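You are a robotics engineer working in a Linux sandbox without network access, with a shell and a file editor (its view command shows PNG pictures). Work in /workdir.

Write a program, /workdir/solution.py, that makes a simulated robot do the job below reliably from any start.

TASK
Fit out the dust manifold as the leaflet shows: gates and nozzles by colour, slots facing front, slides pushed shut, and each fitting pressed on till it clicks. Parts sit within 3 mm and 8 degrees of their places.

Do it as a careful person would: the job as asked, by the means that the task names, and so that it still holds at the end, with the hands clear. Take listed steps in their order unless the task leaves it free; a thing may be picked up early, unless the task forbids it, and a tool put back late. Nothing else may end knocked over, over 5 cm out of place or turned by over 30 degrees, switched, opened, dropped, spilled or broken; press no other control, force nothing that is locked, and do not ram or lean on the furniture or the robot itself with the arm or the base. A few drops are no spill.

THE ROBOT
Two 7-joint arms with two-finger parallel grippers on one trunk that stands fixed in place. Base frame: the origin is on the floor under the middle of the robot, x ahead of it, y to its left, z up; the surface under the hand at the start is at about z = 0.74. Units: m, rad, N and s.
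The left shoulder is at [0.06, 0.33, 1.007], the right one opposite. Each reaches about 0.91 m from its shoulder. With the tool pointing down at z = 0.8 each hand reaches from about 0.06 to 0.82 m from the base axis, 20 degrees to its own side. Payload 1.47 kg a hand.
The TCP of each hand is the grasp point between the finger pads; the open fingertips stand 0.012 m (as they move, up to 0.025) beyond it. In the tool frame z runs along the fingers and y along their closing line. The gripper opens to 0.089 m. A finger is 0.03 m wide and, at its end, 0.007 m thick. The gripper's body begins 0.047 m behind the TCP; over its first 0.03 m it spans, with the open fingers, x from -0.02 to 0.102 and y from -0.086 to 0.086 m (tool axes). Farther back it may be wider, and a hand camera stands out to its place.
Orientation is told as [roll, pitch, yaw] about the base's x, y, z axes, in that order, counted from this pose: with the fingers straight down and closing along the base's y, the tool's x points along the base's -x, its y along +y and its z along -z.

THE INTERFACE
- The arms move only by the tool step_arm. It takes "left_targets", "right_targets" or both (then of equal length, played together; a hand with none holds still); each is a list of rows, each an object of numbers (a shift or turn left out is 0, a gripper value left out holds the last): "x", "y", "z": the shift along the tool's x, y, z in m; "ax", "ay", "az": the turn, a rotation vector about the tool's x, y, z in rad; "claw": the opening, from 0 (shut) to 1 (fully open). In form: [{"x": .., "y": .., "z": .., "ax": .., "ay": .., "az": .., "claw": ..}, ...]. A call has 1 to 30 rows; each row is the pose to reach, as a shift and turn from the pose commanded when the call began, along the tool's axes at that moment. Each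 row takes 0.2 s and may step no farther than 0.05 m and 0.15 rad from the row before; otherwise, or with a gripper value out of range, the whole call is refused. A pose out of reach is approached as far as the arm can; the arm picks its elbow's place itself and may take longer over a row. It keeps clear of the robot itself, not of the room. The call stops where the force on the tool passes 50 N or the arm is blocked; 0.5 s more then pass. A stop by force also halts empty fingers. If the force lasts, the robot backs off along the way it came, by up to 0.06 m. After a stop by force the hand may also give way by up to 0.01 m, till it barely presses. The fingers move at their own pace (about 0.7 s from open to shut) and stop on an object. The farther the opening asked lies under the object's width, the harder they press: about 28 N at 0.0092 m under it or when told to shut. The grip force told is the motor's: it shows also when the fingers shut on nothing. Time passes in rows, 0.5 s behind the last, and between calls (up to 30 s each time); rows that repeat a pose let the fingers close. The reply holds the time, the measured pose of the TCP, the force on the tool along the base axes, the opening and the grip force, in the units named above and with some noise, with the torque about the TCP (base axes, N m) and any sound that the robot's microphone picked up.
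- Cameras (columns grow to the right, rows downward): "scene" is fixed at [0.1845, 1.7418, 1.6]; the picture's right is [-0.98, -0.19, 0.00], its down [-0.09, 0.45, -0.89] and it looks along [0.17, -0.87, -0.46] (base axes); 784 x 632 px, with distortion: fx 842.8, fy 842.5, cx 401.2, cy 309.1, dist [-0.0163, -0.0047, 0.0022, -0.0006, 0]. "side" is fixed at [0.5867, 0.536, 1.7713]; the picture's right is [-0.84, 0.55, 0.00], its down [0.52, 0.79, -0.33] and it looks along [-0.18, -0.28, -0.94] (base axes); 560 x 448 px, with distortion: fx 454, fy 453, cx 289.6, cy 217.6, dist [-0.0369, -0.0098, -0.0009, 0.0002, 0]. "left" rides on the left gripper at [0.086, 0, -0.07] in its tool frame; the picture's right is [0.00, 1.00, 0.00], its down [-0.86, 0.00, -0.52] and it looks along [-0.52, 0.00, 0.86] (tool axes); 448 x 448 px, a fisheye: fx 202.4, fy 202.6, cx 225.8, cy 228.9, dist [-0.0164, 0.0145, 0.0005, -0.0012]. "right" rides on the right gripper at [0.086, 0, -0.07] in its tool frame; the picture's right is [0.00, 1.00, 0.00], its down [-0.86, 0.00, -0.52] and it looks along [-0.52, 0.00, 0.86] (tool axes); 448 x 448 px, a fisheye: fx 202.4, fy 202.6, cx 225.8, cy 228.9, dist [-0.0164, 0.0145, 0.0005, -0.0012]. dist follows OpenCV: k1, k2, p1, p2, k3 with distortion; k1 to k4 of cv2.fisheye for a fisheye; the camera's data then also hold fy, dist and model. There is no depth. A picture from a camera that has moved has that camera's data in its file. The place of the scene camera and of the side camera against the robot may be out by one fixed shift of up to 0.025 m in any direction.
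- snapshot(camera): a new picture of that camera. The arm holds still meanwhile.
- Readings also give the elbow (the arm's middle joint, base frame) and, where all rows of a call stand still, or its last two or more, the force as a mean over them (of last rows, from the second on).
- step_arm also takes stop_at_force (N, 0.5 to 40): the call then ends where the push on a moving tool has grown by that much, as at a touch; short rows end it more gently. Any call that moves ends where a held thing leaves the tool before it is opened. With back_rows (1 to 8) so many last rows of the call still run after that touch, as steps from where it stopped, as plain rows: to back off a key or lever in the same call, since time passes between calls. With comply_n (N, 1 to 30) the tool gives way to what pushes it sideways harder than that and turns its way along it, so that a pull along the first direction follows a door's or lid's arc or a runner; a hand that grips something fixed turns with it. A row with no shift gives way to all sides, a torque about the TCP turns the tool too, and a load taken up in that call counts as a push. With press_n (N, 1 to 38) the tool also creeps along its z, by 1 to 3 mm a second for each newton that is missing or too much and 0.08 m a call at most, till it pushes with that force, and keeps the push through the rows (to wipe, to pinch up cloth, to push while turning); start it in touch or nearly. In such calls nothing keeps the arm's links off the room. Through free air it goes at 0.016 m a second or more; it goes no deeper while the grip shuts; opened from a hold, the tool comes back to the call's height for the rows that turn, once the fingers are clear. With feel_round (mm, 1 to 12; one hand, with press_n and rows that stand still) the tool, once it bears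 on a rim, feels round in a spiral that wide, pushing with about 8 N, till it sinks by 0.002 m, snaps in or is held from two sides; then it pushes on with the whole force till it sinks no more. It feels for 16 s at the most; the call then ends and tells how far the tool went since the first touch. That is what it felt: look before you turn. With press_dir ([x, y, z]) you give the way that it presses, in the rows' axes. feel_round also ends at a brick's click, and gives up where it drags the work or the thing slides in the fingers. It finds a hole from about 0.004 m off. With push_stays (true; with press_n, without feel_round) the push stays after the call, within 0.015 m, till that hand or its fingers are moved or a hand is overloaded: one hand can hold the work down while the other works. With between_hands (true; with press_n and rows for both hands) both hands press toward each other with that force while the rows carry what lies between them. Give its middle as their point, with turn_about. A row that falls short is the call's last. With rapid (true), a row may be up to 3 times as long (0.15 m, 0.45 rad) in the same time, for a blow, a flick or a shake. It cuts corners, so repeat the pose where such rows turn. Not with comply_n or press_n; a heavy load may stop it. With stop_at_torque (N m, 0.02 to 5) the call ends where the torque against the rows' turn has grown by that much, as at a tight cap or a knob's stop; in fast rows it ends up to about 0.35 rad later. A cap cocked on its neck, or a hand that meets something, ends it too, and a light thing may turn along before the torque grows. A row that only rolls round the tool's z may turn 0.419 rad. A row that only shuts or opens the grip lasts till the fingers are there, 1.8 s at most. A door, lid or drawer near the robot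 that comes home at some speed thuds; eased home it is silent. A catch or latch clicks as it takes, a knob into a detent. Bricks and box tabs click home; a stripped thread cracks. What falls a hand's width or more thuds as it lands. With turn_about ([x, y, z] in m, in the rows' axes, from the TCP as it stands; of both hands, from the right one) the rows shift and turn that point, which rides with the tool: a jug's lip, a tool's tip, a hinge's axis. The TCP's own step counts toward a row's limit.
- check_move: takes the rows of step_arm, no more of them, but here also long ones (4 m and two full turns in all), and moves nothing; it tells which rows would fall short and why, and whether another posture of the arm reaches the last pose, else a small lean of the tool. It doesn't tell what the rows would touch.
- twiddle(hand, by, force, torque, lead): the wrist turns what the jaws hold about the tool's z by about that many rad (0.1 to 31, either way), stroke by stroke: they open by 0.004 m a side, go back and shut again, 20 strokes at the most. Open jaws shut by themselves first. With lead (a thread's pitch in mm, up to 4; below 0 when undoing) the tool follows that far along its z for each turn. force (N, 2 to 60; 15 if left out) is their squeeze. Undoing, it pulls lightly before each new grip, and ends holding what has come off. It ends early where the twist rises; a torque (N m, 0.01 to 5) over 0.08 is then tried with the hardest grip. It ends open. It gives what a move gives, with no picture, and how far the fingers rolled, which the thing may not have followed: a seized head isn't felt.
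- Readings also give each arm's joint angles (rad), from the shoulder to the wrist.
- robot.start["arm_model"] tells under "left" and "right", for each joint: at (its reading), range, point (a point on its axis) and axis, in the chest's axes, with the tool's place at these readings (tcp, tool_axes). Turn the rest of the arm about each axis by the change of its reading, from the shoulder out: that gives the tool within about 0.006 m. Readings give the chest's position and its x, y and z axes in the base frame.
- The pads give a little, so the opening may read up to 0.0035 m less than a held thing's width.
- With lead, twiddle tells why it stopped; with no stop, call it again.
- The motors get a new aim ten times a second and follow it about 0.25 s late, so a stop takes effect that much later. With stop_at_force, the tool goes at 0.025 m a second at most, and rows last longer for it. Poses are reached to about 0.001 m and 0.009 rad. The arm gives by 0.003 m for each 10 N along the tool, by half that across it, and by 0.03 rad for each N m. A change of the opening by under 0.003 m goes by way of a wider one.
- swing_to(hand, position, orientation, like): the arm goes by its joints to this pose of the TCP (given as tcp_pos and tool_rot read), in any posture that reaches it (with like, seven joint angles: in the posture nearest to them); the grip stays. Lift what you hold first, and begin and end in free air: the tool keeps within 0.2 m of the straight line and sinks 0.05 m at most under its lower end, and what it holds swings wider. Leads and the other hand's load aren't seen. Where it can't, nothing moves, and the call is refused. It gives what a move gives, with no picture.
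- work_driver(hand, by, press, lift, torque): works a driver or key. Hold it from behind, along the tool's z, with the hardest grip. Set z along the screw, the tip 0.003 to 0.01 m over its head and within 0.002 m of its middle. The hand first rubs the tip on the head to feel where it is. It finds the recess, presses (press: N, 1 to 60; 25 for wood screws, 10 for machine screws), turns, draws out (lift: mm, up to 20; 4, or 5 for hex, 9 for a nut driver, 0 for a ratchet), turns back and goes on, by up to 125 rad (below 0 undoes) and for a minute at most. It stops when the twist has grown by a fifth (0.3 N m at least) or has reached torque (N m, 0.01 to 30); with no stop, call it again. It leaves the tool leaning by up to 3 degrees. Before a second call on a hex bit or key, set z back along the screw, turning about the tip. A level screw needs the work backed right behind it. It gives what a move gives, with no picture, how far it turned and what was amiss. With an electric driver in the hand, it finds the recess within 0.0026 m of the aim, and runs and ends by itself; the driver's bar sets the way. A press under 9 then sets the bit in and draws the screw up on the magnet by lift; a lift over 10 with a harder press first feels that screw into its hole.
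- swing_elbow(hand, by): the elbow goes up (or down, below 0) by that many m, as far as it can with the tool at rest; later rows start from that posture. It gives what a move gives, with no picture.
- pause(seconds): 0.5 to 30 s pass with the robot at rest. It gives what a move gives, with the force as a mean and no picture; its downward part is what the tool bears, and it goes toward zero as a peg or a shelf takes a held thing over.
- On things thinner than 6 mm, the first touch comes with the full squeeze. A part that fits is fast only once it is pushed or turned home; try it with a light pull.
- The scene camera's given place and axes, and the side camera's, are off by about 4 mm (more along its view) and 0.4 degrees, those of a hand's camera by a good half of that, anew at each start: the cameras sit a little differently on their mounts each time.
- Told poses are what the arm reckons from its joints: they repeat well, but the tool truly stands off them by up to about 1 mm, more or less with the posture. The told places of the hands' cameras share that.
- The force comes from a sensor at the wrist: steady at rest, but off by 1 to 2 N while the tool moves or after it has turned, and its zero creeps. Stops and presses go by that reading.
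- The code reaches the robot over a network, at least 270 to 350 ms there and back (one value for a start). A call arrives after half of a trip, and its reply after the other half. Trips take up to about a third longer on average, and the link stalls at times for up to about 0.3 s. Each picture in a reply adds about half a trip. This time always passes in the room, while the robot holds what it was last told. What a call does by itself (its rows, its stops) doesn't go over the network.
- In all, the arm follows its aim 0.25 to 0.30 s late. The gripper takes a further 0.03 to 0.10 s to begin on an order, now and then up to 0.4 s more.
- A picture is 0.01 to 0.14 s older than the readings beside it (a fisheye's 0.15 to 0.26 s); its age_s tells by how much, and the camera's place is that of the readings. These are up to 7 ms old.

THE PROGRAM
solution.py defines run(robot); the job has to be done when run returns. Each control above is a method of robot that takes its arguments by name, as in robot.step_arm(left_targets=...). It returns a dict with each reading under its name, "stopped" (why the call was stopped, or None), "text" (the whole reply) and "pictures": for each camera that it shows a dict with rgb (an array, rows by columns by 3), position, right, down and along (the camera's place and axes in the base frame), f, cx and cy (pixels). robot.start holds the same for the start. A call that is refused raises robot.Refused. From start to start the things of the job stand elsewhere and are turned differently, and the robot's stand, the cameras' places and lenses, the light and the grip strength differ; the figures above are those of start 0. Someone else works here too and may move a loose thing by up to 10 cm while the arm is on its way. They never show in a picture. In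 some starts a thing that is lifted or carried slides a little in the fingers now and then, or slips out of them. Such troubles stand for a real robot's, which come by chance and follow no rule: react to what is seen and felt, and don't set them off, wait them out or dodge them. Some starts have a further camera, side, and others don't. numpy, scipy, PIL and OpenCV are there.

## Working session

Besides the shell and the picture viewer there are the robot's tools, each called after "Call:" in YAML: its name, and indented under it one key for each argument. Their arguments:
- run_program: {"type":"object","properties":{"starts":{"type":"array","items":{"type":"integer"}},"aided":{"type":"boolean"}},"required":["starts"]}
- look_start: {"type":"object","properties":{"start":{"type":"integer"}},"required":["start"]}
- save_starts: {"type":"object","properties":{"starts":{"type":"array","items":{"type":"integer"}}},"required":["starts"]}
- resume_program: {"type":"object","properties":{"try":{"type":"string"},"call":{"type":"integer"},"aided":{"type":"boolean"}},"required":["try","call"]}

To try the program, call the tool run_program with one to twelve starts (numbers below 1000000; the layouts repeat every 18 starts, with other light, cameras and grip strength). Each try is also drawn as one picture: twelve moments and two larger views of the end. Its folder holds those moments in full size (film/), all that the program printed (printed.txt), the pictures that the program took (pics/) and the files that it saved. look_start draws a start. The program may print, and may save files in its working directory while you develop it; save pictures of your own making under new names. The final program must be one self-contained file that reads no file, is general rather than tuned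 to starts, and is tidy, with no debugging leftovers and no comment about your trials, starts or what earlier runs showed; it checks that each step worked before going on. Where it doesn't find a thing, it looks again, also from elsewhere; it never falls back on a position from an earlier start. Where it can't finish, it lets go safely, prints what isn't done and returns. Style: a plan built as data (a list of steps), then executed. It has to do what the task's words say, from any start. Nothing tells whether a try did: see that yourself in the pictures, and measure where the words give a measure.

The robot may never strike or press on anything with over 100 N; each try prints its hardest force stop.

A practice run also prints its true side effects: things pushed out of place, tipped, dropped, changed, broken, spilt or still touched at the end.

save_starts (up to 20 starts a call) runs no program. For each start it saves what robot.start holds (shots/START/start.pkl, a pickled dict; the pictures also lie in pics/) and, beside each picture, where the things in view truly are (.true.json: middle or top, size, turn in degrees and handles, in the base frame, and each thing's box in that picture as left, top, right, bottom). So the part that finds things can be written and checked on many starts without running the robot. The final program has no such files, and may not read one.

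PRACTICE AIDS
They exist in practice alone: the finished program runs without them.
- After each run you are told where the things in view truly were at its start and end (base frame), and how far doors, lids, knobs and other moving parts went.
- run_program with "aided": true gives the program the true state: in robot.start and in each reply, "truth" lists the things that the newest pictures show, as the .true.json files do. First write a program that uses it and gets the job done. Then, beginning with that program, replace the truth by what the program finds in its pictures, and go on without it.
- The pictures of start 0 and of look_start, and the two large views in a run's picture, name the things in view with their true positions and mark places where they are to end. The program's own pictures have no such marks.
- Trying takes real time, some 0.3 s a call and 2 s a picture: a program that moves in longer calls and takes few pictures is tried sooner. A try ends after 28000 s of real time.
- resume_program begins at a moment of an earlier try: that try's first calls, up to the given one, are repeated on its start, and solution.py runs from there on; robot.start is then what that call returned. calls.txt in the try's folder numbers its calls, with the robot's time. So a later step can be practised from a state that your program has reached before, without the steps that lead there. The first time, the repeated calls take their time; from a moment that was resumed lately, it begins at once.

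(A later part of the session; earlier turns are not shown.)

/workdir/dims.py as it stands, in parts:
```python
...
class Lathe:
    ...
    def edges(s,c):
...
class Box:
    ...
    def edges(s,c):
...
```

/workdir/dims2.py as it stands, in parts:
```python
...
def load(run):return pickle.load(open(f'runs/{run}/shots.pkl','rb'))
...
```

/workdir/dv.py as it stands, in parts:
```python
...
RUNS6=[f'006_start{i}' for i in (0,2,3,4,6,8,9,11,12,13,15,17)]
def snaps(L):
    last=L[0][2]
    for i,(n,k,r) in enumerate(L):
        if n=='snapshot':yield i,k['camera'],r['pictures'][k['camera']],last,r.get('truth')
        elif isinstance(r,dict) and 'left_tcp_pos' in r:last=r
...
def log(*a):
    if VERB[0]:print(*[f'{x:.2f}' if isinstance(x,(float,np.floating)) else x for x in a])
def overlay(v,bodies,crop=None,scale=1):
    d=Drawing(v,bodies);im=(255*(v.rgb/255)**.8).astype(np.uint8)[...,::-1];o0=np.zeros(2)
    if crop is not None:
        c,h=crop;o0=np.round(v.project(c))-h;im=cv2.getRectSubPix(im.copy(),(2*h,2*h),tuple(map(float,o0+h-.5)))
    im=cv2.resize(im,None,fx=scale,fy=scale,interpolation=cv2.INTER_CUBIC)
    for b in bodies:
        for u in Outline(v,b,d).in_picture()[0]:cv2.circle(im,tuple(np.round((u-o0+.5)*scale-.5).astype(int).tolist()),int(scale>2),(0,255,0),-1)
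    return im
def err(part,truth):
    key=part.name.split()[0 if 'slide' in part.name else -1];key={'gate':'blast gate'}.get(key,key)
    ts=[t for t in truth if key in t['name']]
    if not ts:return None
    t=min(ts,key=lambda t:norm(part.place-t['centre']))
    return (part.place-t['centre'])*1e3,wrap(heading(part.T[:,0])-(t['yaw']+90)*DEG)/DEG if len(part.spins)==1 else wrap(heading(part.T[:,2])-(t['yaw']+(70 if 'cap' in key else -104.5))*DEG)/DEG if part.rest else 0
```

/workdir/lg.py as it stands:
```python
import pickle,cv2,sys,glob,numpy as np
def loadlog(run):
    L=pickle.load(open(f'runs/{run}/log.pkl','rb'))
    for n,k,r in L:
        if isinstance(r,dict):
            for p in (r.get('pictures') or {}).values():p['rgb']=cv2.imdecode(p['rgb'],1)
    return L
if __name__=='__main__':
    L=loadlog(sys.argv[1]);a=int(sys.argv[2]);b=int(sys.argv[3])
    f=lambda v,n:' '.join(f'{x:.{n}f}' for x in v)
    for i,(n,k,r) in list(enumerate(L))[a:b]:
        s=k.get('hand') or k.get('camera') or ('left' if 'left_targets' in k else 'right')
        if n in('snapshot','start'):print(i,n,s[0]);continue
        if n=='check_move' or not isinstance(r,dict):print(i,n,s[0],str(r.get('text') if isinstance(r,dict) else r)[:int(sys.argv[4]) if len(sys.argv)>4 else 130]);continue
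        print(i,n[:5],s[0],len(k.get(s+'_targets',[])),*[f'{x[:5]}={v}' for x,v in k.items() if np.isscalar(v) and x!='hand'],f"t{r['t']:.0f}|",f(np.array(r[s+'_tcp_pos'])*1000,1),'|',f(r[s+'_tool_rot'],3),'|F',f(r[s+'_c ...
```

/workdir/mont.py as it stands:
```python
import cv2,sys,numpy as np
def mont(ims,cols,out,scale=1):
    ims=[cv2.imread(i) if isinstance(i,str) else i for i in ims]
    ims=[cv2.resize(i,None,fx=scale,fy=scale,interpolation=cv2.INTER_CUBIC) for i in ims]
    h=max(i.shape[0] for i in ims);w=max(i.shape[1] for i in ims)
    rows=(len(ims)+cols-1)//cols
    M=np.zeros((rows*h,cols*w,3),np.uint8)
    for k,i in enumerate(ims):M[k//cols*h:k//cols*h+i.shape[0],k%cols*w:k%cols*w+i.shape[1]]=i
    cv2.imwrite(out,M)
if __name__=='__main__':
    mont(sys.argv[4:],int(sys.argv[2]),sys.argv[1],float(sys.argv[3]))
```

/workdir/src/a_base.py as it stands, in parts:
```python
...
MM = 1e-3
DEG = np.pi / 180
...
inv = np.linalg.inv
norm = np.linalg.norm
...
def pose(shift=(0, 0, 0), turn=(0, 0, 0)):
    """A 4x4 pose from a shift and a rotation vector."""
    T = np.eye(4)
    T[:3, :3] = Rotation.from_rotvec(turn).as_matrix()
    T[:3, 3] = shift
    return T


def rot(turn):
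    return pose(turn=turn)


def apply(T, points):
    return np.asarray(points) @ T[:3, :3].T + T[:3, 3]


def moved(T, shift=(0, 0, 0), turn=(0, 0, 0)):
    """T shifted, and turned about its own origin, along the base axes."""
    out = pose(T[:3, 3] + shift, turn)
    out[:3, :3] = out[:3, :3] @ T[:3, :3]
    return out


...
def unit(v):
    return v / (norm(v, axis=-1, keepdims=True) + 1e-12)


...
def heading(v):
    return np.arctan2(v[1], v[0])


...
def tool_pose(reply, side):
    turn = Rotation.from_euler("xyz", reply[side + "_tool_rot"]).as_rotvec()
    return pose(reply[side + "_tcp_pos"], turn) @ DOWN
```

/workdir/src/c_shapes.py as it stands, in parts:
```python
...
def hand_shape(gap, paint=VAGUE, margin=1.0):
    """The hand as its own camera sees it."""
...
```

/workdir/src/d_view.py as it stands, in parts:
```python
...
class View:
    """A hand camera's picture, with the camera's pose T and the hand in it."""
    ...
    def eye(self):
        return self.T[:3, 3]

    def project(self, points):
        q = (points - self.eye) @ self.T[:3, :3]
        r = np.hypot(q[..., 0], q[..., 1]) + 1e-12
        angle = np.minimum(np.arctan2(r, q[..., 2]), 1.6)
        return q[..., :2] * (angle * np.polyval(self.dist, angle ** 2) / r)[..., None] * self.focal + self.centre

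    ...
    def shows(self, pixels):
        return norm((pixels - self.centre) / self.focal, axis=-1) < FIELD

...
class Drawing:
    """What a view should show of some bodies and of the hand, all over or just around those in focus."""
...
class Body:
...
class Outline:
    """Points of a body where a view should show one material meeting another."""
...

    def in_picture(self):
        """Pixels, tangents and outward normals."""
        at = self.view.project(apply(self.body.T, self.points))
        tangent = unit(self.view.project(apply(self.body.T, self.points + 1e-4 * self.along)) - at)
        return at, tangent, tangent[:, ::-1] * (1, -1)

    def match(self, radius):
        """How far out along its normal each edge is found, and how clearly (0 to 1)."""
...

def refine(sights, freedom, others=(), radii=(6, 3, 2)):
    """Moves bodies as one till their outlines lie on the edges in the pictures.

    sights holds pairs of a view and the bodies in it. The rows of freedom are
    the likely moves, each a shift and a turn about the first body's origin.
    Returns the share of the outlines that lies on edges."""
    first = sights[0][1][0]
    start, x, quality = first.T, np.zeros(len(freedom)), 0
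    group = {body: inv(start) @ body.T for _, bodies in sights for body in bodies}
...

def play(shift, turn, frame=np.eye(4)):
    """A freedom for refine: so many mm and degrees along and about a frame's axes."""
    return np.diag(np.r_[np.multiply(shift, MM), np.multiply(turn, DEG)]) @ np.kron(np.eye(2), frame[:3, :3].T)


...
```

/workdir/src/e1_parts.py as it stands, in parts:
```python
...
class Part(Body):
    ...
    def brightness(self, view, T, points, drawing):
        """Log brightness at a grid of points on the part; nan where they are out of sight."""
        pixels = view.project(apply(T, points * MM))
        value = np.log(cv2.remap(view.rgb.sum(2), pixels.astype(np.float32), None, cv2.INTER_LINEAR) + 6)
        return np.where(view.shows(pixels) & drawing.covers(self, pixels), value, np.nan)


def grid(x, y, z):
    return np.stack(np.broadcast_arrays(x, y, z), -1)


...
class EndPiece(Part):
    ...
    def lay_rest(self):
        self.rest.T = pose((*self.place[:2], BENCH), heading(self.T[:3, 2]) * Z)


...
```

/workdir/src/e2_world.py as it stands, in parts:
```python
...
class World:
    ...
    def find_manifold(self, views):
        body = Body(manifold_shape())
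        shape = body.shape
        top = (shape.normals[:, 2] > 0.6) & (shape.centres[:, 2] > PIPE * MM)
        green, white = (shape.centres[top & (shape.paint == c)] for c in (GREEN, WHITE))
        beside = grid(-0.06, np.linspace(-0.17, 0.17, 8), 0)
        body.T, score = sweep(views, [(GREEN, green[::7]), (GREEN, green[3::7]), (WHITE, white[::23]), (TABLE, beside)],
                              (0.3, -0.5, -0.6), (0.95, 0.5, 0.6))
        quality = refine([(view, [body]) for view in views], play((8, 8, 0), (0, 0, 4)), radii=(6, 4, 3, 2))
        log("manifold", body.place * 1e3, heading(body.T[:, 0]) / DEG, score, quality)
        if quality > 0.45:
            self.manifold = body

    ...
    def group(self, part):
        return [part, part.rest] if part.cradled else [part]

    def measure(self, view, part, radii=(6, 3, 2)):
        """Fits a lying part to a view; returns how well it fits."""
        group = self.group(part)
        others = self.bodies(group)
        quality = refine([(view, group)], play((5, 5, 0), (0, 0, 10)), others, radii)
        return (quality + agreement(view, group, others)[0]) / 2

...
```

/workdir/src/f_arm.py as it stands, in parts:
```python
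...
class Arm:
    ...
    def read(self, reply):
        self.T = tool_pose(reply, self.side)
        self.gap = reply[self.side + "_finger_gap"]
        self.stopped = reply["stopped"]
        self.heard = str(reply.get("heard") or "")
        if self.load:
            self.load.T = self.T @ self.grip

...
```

View /workdir/v/a.png

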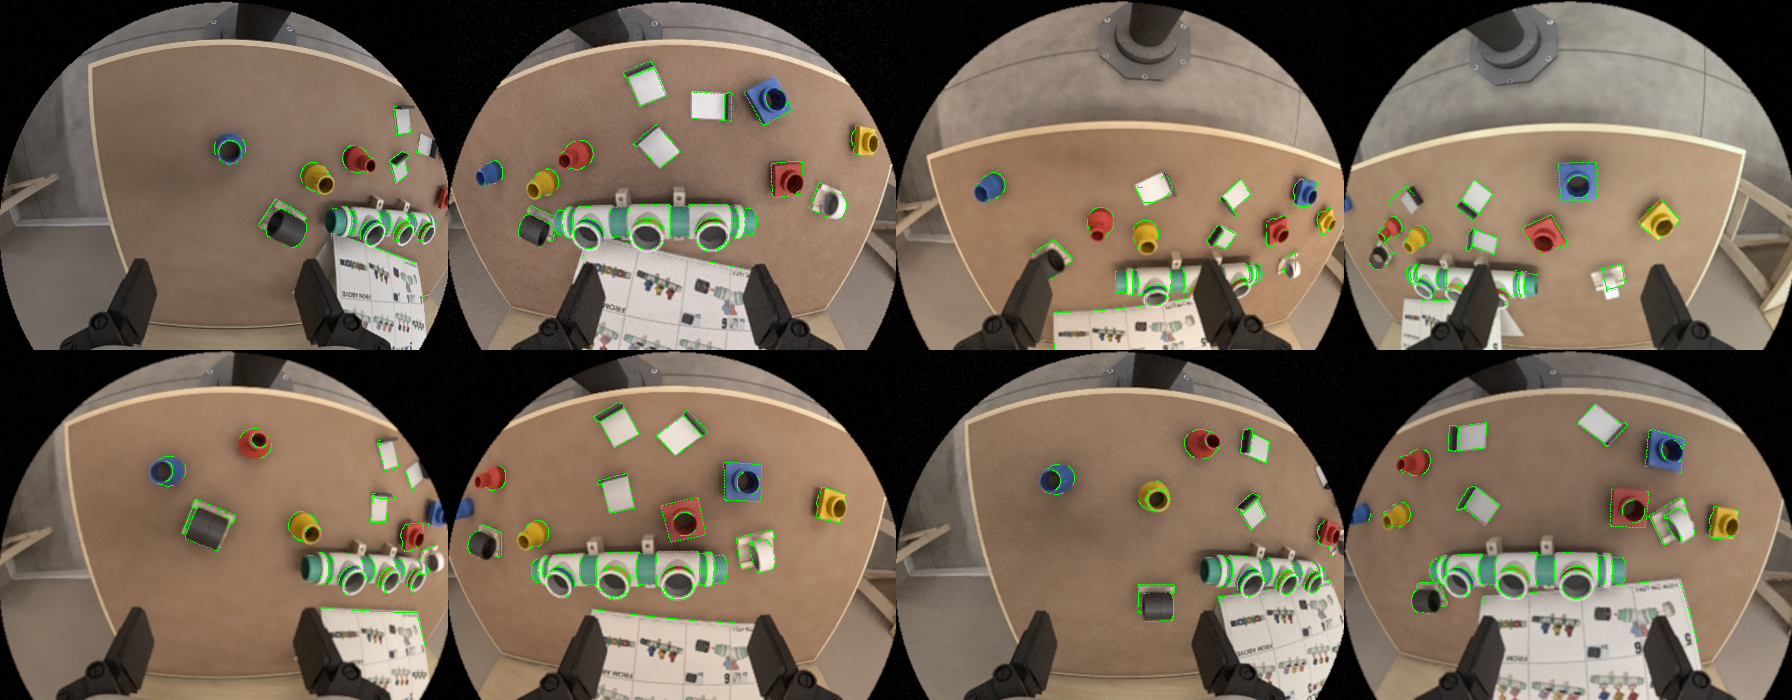

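```bash
cd /workdir && python - <<'E'
s=open('src/d_view.py').read()
a=s.index('def refine(');b=s.index('def play(')
s=s[:a]+'''def adjust(sights, count, arrange, others=(), radii=(6, 3, 2)):
    """Finds the numbers for which outlines lie on the edges in the pictures.

    sights holds pairs of a view and the bodies in it. arrange sets the poses
    from count numbers, each likely within 1 of 0. Returns the share of the
    outlines that lies on edges."""
    x, quality = np.zeros(count), 0
    for radius in radii:
        outlines = []
        for view, bodies in sights:
            drawing = Drawing(view, [*bodies, *others], bodies)
            outlines += [o for o in (Outline(view, body, drawing) for body in bodies) if len(o.points) > 2]
        if not outlines:
            return 0
        at, _, normal, offset, clear, length, share = map(np.concatenate, zip(*(
            (*o.in_picture(), *o.match(radius), o.length, o.length / (o.length.sum() + 150)) for o in outlines)))
        J = np.zeros((count, len(at)))
        for row, nudge in zip(J, 1e-3 * np.eye(count)):
            arrange(x + nudge)
            row[:] = ((np.vstack([o.pixels(o.points) for o in outlines]) - at) * normal).sum(1) / 1e-3
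        # Errors along an outline go together: a long one counts for little more than a short one.
        weight = 200 * clear * share / (1 + (3 * offset / radius) ** 2)
        x = x + np.linalg.solve(np.eye(count) + J * weight @ J.T, J @ (weight * offset) - x)
        arrange(x)
        quality = np.average(clear / (1 + offset ** 2), weights=length)
    return quality


def refine(views, group, freedom, others=(), radii=(6, 3, 2)):
    """Fits bodies as one to the views. Each row of freedom is a likely shift and turn of the first body."""
    start = group[0].T
    places = [inv(start) @ body.T for body in group]

    def arrange(x):
        for body, place in zip(group, places):
            body.T = moved(start, *(x @ freedom).reshape(2, 3)) @ place

    return adjust([(view, group) for view in views], len(freedom), arrange, others, radii)


'''+s[b:]
s=s.replace('''    def in_picture(self):
        """Pixels, tangents and outward normals."""
        at = self.view.project(apply(self.body.T, self.points))
        tangent = unit(self.view.project(apply(self.body.T, self.points + 1e-4 * self.along)) - at)
''','''    def pixels(self, points):
        return self.view.project(apply(self.body.T, points))

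    def in_picture(self):
        """Pixels, tangents and outward normals."""
        at = self.pixels(self.points)
        tangent = unit(self.pixels(self.points + 1e-4 * self.along) - at)
''')
open('src/d_view.py','w').write(s)
s=open('src/e2_world.py').read()
s=s.replace('refine([(view, [body]) for view in views],','refine(views, [body],').replace('refine([(view, group)],','refine([view], group,')
open('src/e2_world.py','w').write(s)
E
cat > t4.py <<'E'
from dv import *
for run in [f'006_start{i}' for i in sys.argv[1:]]:
    L=loadlog(run);S=[s for s in snaps(L) if s[1]=='left'];rb=types.SimpleNamespace(start=L[0][2]);a=Arm(rb,'left');O=pickle.load(open(f'v/{run}.pkl','rb'))
    W=World()
    for n,(T,c) in O[-1][2].items():W.parts[n].T=T
    B=[p for n,p in W.parts.items() if n.endswith('gate') and norm(err(p,O[-1][3])[0])<5];truth=O[-1][3];del O
    mk=lambda s,*k:View(s[2],tool_pose(s[3],'left')@a.mount,Body(hand_shape(s[3]['left_finger_gap'],*k),tool_pose(s[3],'left')))
    fv=[mk(s,BLACK,0) for s in S[:2]];pv=[mk(s) for s in S[:1]+S[2:]];T0=[b.T for b in B]
    sc=np.array([2.5,2.5,2.5,.25,.25,.25]);res=[0]
    def arrange(x):
        res[0]=x[:6]*sc;m=pose(res[0][:3]*MM,res[0][3:]*DEG)@a.mount
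        for v in fv+pv:v.T=v.hand.T@m
        for b,T,d in zip(B,T0,x[6:].reshape(-1,3)):b.T=moved(T,d*(.003,.003,0),d[2]*.05*Z)
    fs=[(v,[v.hand]) for v in fv];ps=[(v,[b for b in B if norm(b.place-v.eye)<.45 and unit(b.place-v.eye)[2]<-.55]) for v in pv];ps=[p for p in ps if p[1]]
    for name,ss in(('f89',fs[:1]),('f45',fs[1:]),('parts',ps)):
        arrange(np.zeros(6+3*len(B)));q=adjust(ss,6+3*len(B),arrange,radii=(8,5,3,2,2));print(run[4:],name,res[0],'%.2f'%q,np.array([norm(err(b,truth)[0]) for b in B]) if name=='parts' else '')
        if name=='f45':cv2.imwrite(f'v/f{run}.png',overlay(fv[1],[fv[1].hand],(fv[1].hand.place,70),3.4)[:330])
E
(python t4.py 0 2 3 6 > v/o1.txt 2>&1 & python t4.py 9 11 12 13 > v/o2.txt 2>&1; wait); cat v/o1.txt v/o2.txt | cut -c1-160;  python mont.py v/a.png 4 1 v/f006_start{0,2,3,6,9,11,12,13}.png
```

```text
start0 f89 [ 1.2   0.52 -1.    0.08 -0.02 -0.13] 0.87 
start0 f45 [ 1.93  0.51 -1.65  0.04  0.   -0.09] 0.81 
start0 parts [ 1.63  0.78 -0.42  0.1  -0.13 -0.09] 0.76 [0.63 0.35 0.71 0.84 1.21 0.86]
start2 f89 [ 0.04  0.18 -0.04 -0.04 -0.02 -0.02] 0.82 
start2 f45 [ 0.61  0.2  -0.63 -0.03  0.    0.01] 0.73 
start2 parts [ 0.21  0.34 -0.8  -0.13  0.08 -0.09] 0.74 [1.15 0.63 0.65 2.65 1.14 2.46]
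start3 f89 [ 2.55  1.43  2.8   0.03 -0.03 -0.07] 0.80 
start3 f45 [ 2.63  1.52  2.69  0.02  0.01 -0.05] 0.69 
start3 parts [ 2.6   1.57  3.35 -0.01 -0.19  0.11] 0.68 [0.96 0.26 0.15 0.21 0.91 0.58]
start6 f89 [ 1.44  0.03 -2.42 -0.08 -0.03  0.03] 0.69 
start6 f45 [ 1.52  0.05 -2.57  0.01  0.01 -0.08] 0.77 
start6 parts [ 1.03  0.11 -1.58 -0.04  0.1   0.01] 0.70 [0.68 0.74 0.3  0.41 0.73 0.81]
start9 f89 [-4.44  2.76  0.78 -0.17 -0.03  0.12] 0.87 
start9 f45 [-4.04  2.86  0.24 -0.12 -0.01  0.07] 0.73 
start9 parts [-4.7   2.73  0.87 -0.18  0.02  0.11] 0.71 [1.3  1.43 0.13 1.03 1.76 1.35]
start11 f89 [ 2.08 -3.43  0.14  0.05 -0.04 -0.07] 0.84 
start11 f45 [ 2.06 -3.38  0.17  0.04 -0.01 -0.08] 0.82 
start11 parts [ 1.77 -3.1   0.37  0.16 -0.17 -0.13] 0.75 [0.48 1.24 0.81 0.96 1.96 0.18]
start12 f89 [-0.65 -0.15 -3.13 -0.08 -0.02  0.1 ] 0.75 
start12 f45 [-0.12 -0.13 -4.03 -0.04 -0.    0.02] 0.83 
start12 parts [-0.54 -0.11 -3.18 -0.03 -0.29  0.16] 0.74 [0.57 1.55 1.22 0.21 0.36 0.35]
start13 f89 [ 0.75 -1.67  1.2  -0.13 -0.03  0.09] 0.84 
start13 f45 [ 1.13 -1.66  0.65 -0.09 -0.    0.03] 0.76 
start13 parts [ 0.56 -1.29  1.58 -0.18 -0.14  0.  ] 0.74 [0.74 0.19 0.63 1.39 0.79 0.67]
```

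View /workdir/v/a.png

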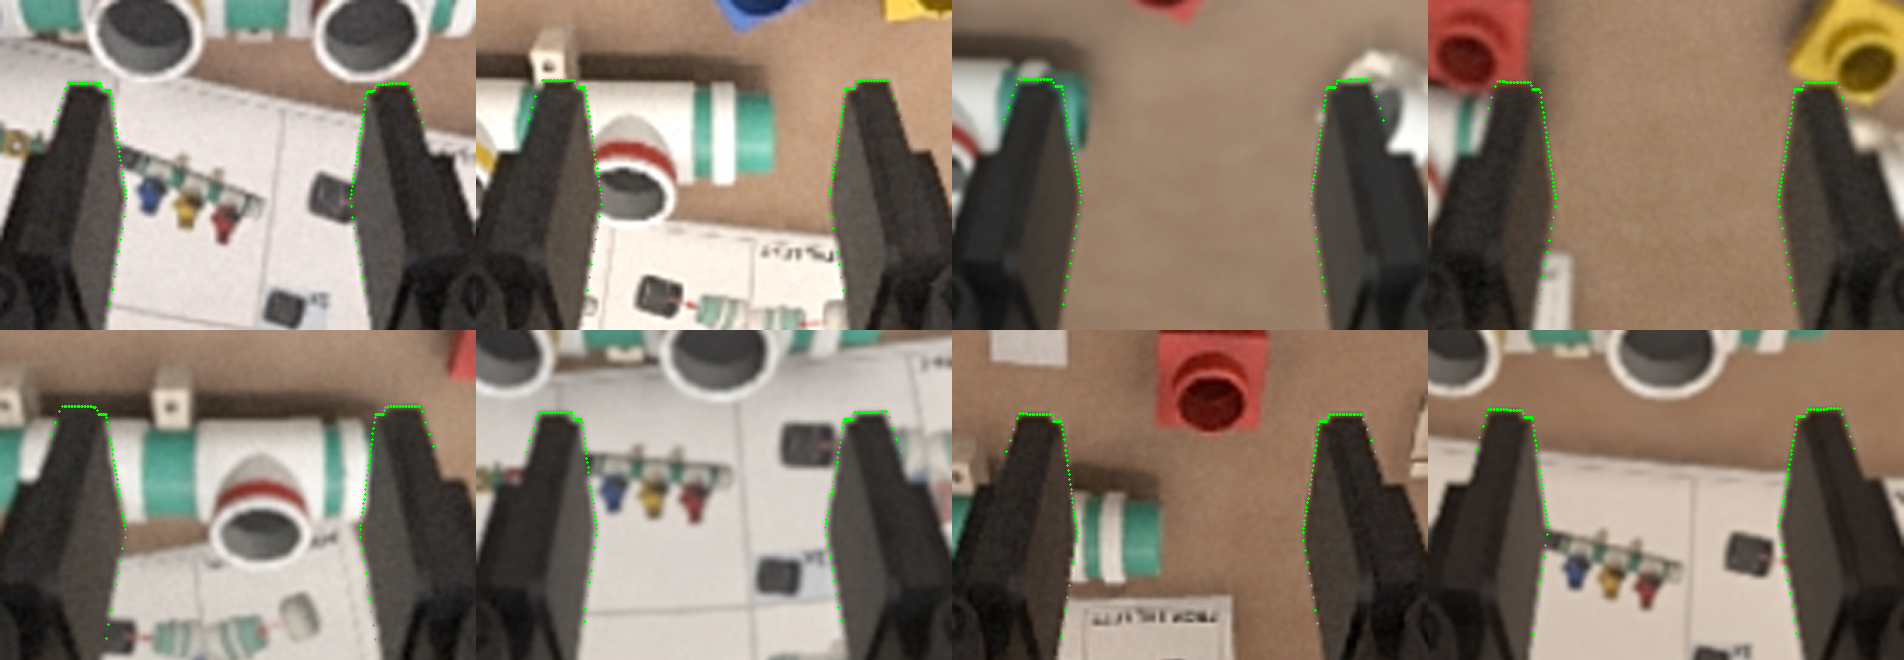

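```bash
cd /workdir && cat > t5.py <<'E'
from dv import *
R=[];caps=[];cuffs=[]
for run in RUNS6:
    O=pickle.load(open(f'v/{run}.pkl','rb'));W=World()
    for _,v,P,truth in O:
        for n,p in W.parts.items():
            p.known=n in P
            if p.known:
                p.T,p.cradled=P[n]
                if p.cradled:p.lay_rest()
        for n,p in W.parts.items():
            s=p.place-v.eye
            if not p.known or len(p.twins)==1 or norm(s)>.33 or unit(s)[2]>-.45 or not v.shows(v.project(p.place)) or norm(err(p,truth)[0])>9:continue
            q=refine([v],W.group(p),play((5,5,0),(0,0,10)),W.bodies(W.group(p)));d=Drawing(v,W.bodies(),[p])
            if q<.5:continue
            if isinstance(p,Gate):
                T0=p.T@rot(-np.round(err(p,truth)[1]/90)*90*DEG*Z)
                for k,tw in enumerate(p.twins):
                    T=T0@tw;e=apply(inv(T),v.eye)-(-.029,0,0)
                    if e[0]>-.02:continue
                    b=p.brightness(v,T,grid(-29,np.linspace(-18,18,19),np.linspace(-7,7,29)[:,None]),d);ok=np.isfinite(b[4:-4]).all(0)
                    if ok.sum()<10:continue
                    u=v.project(apply(T,np.array([(-29,0,-2),(-29,0,2),(-29,4,-2)])*MM));a_,b_=u[1]-u[0],unit(u[2]-u[0]);th=abs(a_[0]*b_[1]-a_[1]*b_[0])
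                    px=v.project(apply(T,grid(-29,np.linspace(-18,18,19)[ok],np.linspace(-7,7,29)[:,None])*MM))
                    R.append((k,th,np.log(cv2.remap(v.rgb.sum(2),px.astype(np.float32),None,1)+6).mean(1),run,n))
            elif norm(s)<.24:
                im=overlay(v,[],(p.place,42),1.85)
                if 'cuff' in n:im=cv2.convertScaleAbs(im,alpha=2)
                cv2.circle(im,tuple(np.round((v.project(apply(p.T,(0,0,-.038)))-np.round(v.project(p.place))+42)*1.85).astype(int).tolist()),2,(0,0,255),-1)
                (caps if 'cap' in n else cuffs).append(im)
pickle.dump(R,open('v/slot.pkl','wb'));mont(caps[:36]+cuffs,12,'v/a.png')
E
cat > t6.py <<'E'
import pickle,numpy as np
np.set_printoptions(precision=2,suppress=True,linewidth=170)
R=pickle.load(open('v/slot.pkl','rb'))
def f(p):
    p=p[2:-2];return (np.minimum(np.maximum.accumulate(p),np.maximum.accumulate(p[::-1])[::-1])-p)[8:-7].max()
for lo,hi in((0,1),(1,1.3),(1.3,1.6),(1.6,2),(2,2.5),(2.5,3),(3,9)):
    a=np.sort([f(r[2]) for r in R if r[0]==0 and lo<=r[1]<hi]);b=np.sort([f(r[2]) for r in R if r[0] and lo<=r[1]<hi])
    print(lo,hi,len(a),a[:8],np.median(a).round(2),'|',len(b),b[-5:])
E
python t5.py; python t6.py
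```

```text
0 1 13 [0. 0. 0. 0. 0. 0. 0. 0.] 0.0 | 20 [0.01 0.01 0.02 0.02 0.05]
1 1.3 3 [0.   0.07 0.17] 0.07 | 10 [0.02 0.02 0.06 0.09 0.12]
1.3 1.6 3 [0.02 0.06 0.22] 0.06 | 18 [0.05 0.05 0.05 0.06 0.09]
1.6 2 7 [0.09 0.12 0.21 0.21 0.24 0.26 0.48] 0.21 | 46 [0.05 0.05 0.08 0.12 0.2 ]
2 2.5 25 [0.2  0.21 0.26 0.3  0.3  0.3  0.33 0.34] 0.45 | 87 [0.05 0.07 0.07 0.07 0.34]
2.5 3 0 [] nan | 0 []
3 9 0 [] nan | 0 []
numpy/_core/fromnumeric.py:3860: RuntimeWarning: Mean of empty slice.
  return _methods._mean(a, axis=axis, dtype=dtype,
numpy/_core/_methods.py:144: RuntimeWarning: invalid value encountered in scalar divide
  ret = ret.dtype.type(ret / rcount)
```

View /workdir/v/a.png

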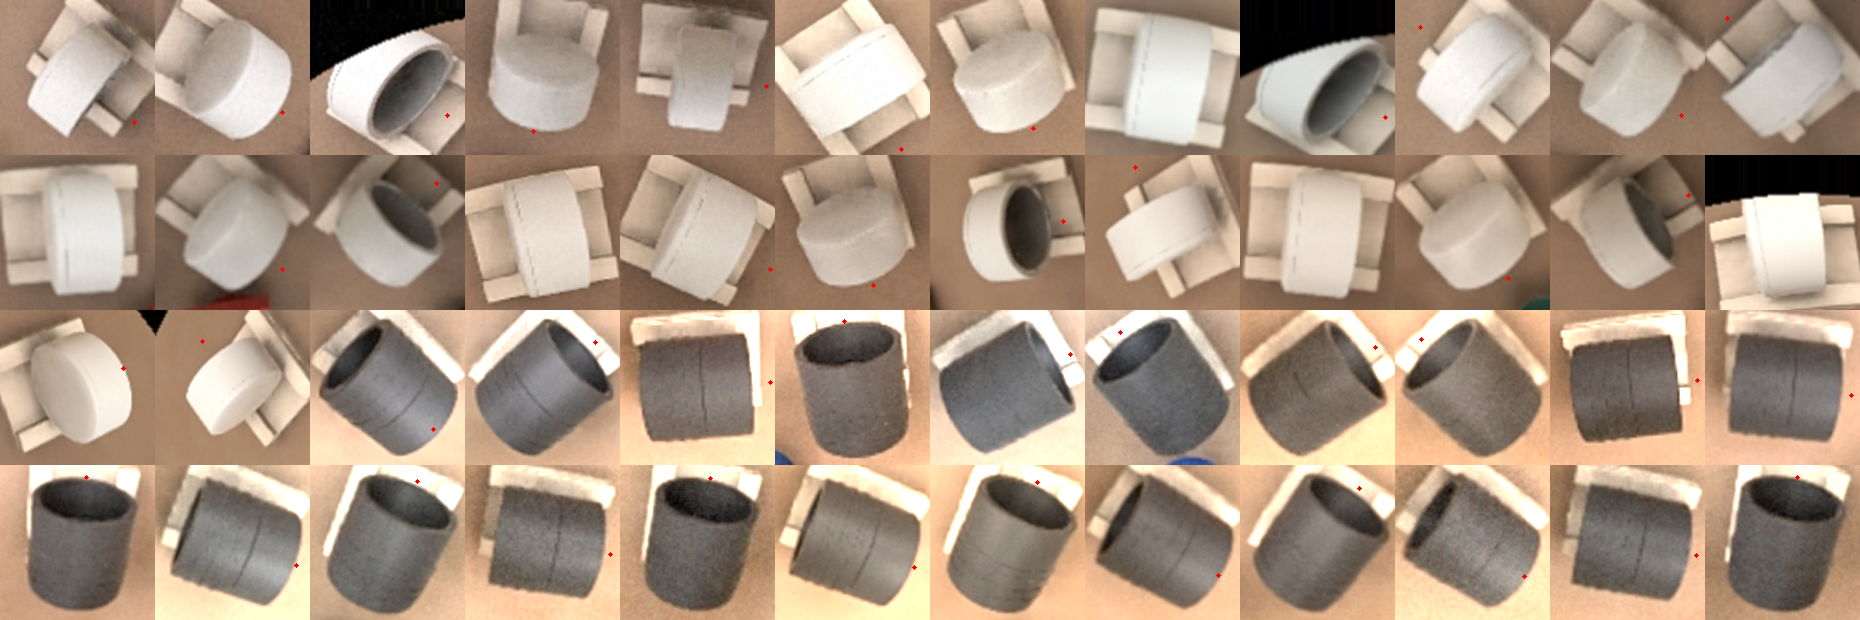

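```bash
cd /workdir && cat >> t6.py <<'E'
for r in R:
    if r[1]>1.6 and (f(r[2])>.11 if r[0] else f(r[2])<.205):print(r[0],'%.1f'%r[1],r[3][4:],r[4],(r[2]-r[2].min())[::2])
E
python t6.py 2>/dev/null| tail -n +8
cat > t7.py <<'E'
from dv import *
prof=[];caps=[]
for run in RUNS6:
    O=pickle.load(open(f'v/{run}.pkl','rb'));W=World()
    for _,v,P,truth in O:
        for n,p in W.parts.items():
            p.known=n in P
            if p.known:
                p.T,p.cradled=P[n]
                if p.cradled:p.lay_rest()
        for n,p in W.parts.items():
            s=p.place-v.eye
            if not p.known or not p.rest or norm(s)>.33 or unit(s)[2]>-.45 or not v.shows(v.project(p.place)) or norm(err(p,truth)[0])>9:continue
            q=refine([v],W.group(p),play((5,5,0),(0,0,10)),W.bodies(W.group(p)));d=Drawing(v,W.bodies(),[p])
            if q<.5:continue
            e=unit(apply(inv(p.T),v.eye))
            if 'cuff' in n:
                a=heading(e)+np.linspace(-.7,.7,31)
                b=p.brightness(v,p.T,grid(27*np.cos(a),27*np.sin(a),np.arange(-22,22.1,.5)[:,None]),d).mean(1)
                if np.isfinite(b).all():prof.append((e[2],gaussian_filter1d(b,5,mode='nearest')-b))
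            else:
                k=np.sign(e[2]);g=np.linspace(-12,12,7);a=heading(e)+np.linspace(-.7,.7,7)
                end=p.brightness(v,p.T,grid(g,g[:,None],14*k),d);side=p.brightness(v,p.T,grid(27*np.cos(a),27*np.sin(a),g[:,None]/2),d)
                caps.append((e[2],np.median(side)-np.median(end)))
print(np.array(sorted(caps)).T)
prof.sort(key=lambda t:t[0]);print(np.array([p[0] for p in prof]));pickle.dump(prof,open('v/prof.pkl','wb'))
cv2.imwrite('v/a.png',cv2.resize((128-np.array([p[1] for p in prof])*1500).clip(0,255).astype(np.uint8),None,fx=8,fy=10,interpolation=0))
E
python t7.py
```

```text
2 1.9 start2 red gate [0.12 0.12 0.08 0.03 0.01 0.   0.01 0.02 0.02 0.03 0.05 0.1  0.26 0.48 0.68]
0 1.8 start4 red gate [0.08 0.09 0.09 0.09 0.09 0.07 0.03 0.   0.01 0.06 0.17 0.32 0.48 0.62 0.73]
0 1.9 start6 blue gate [0.06 0.09 0.11 0.12 0.1  0.06 0.03 0.   0.01 0.06 0.15 0.27 0.4  0.51 0.6 ]
0 2.0 start9 blue gate [0.07 0.14 0.19 0.2  0.17 0.11 0.05 0.   0.01 0.08 0.19 0.32 0.46 0.6  0.71]
3 1.6 start12 blue gate [0.34 0.3  0.23 0.15 0.08 0.03 0.   0.   0.02 0.04 0.05 0.07 0.11 0.2  0.37]
2 2.2 start13 red gate [0.74 0.6  0.45 0.28 0.15 0.05 0.   0.   0.01 0.02 0.04 0.07 0.19 0.34 0.52]
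[[-0.81 -0.7  -0.64 -0.59 -0.53 -0.47 -0.42 -0.4  -0.32 -0.32 -0.15 -0.12 -0.05 -0.05 -0.01  0.    0.01  0.04  0.04  0.05  0.07  0.08  0.13  0.14  0.16  0.3   0.32
   0.36  0.46  0.49  0.5   0.5   0.52  0.53  0.54  0.57  0.7 ]
 [  nan   nan  1.54  1.97   nan   nan  1.4   1.36   nan  1.3   0.61  0.84   nan   nan   nan   nan  0.05  0.14  0.28   nan   nan   nan   nan  0.22  0.27  0.29  0.16
   0.16  0.15  0.24  0.24  0.47   nan  0.33   nan  0.39   nan]]
[-0.54 -0.53 -0.52 -0.52 -0.5  -0.49 -0.45 -0.44 -0.4  -0.38 -0.34 -0.28 -0.08 -0.05  0.03  0.06  0.12  0.12  0.21  0.22  0.29  0.33  0.38]
```

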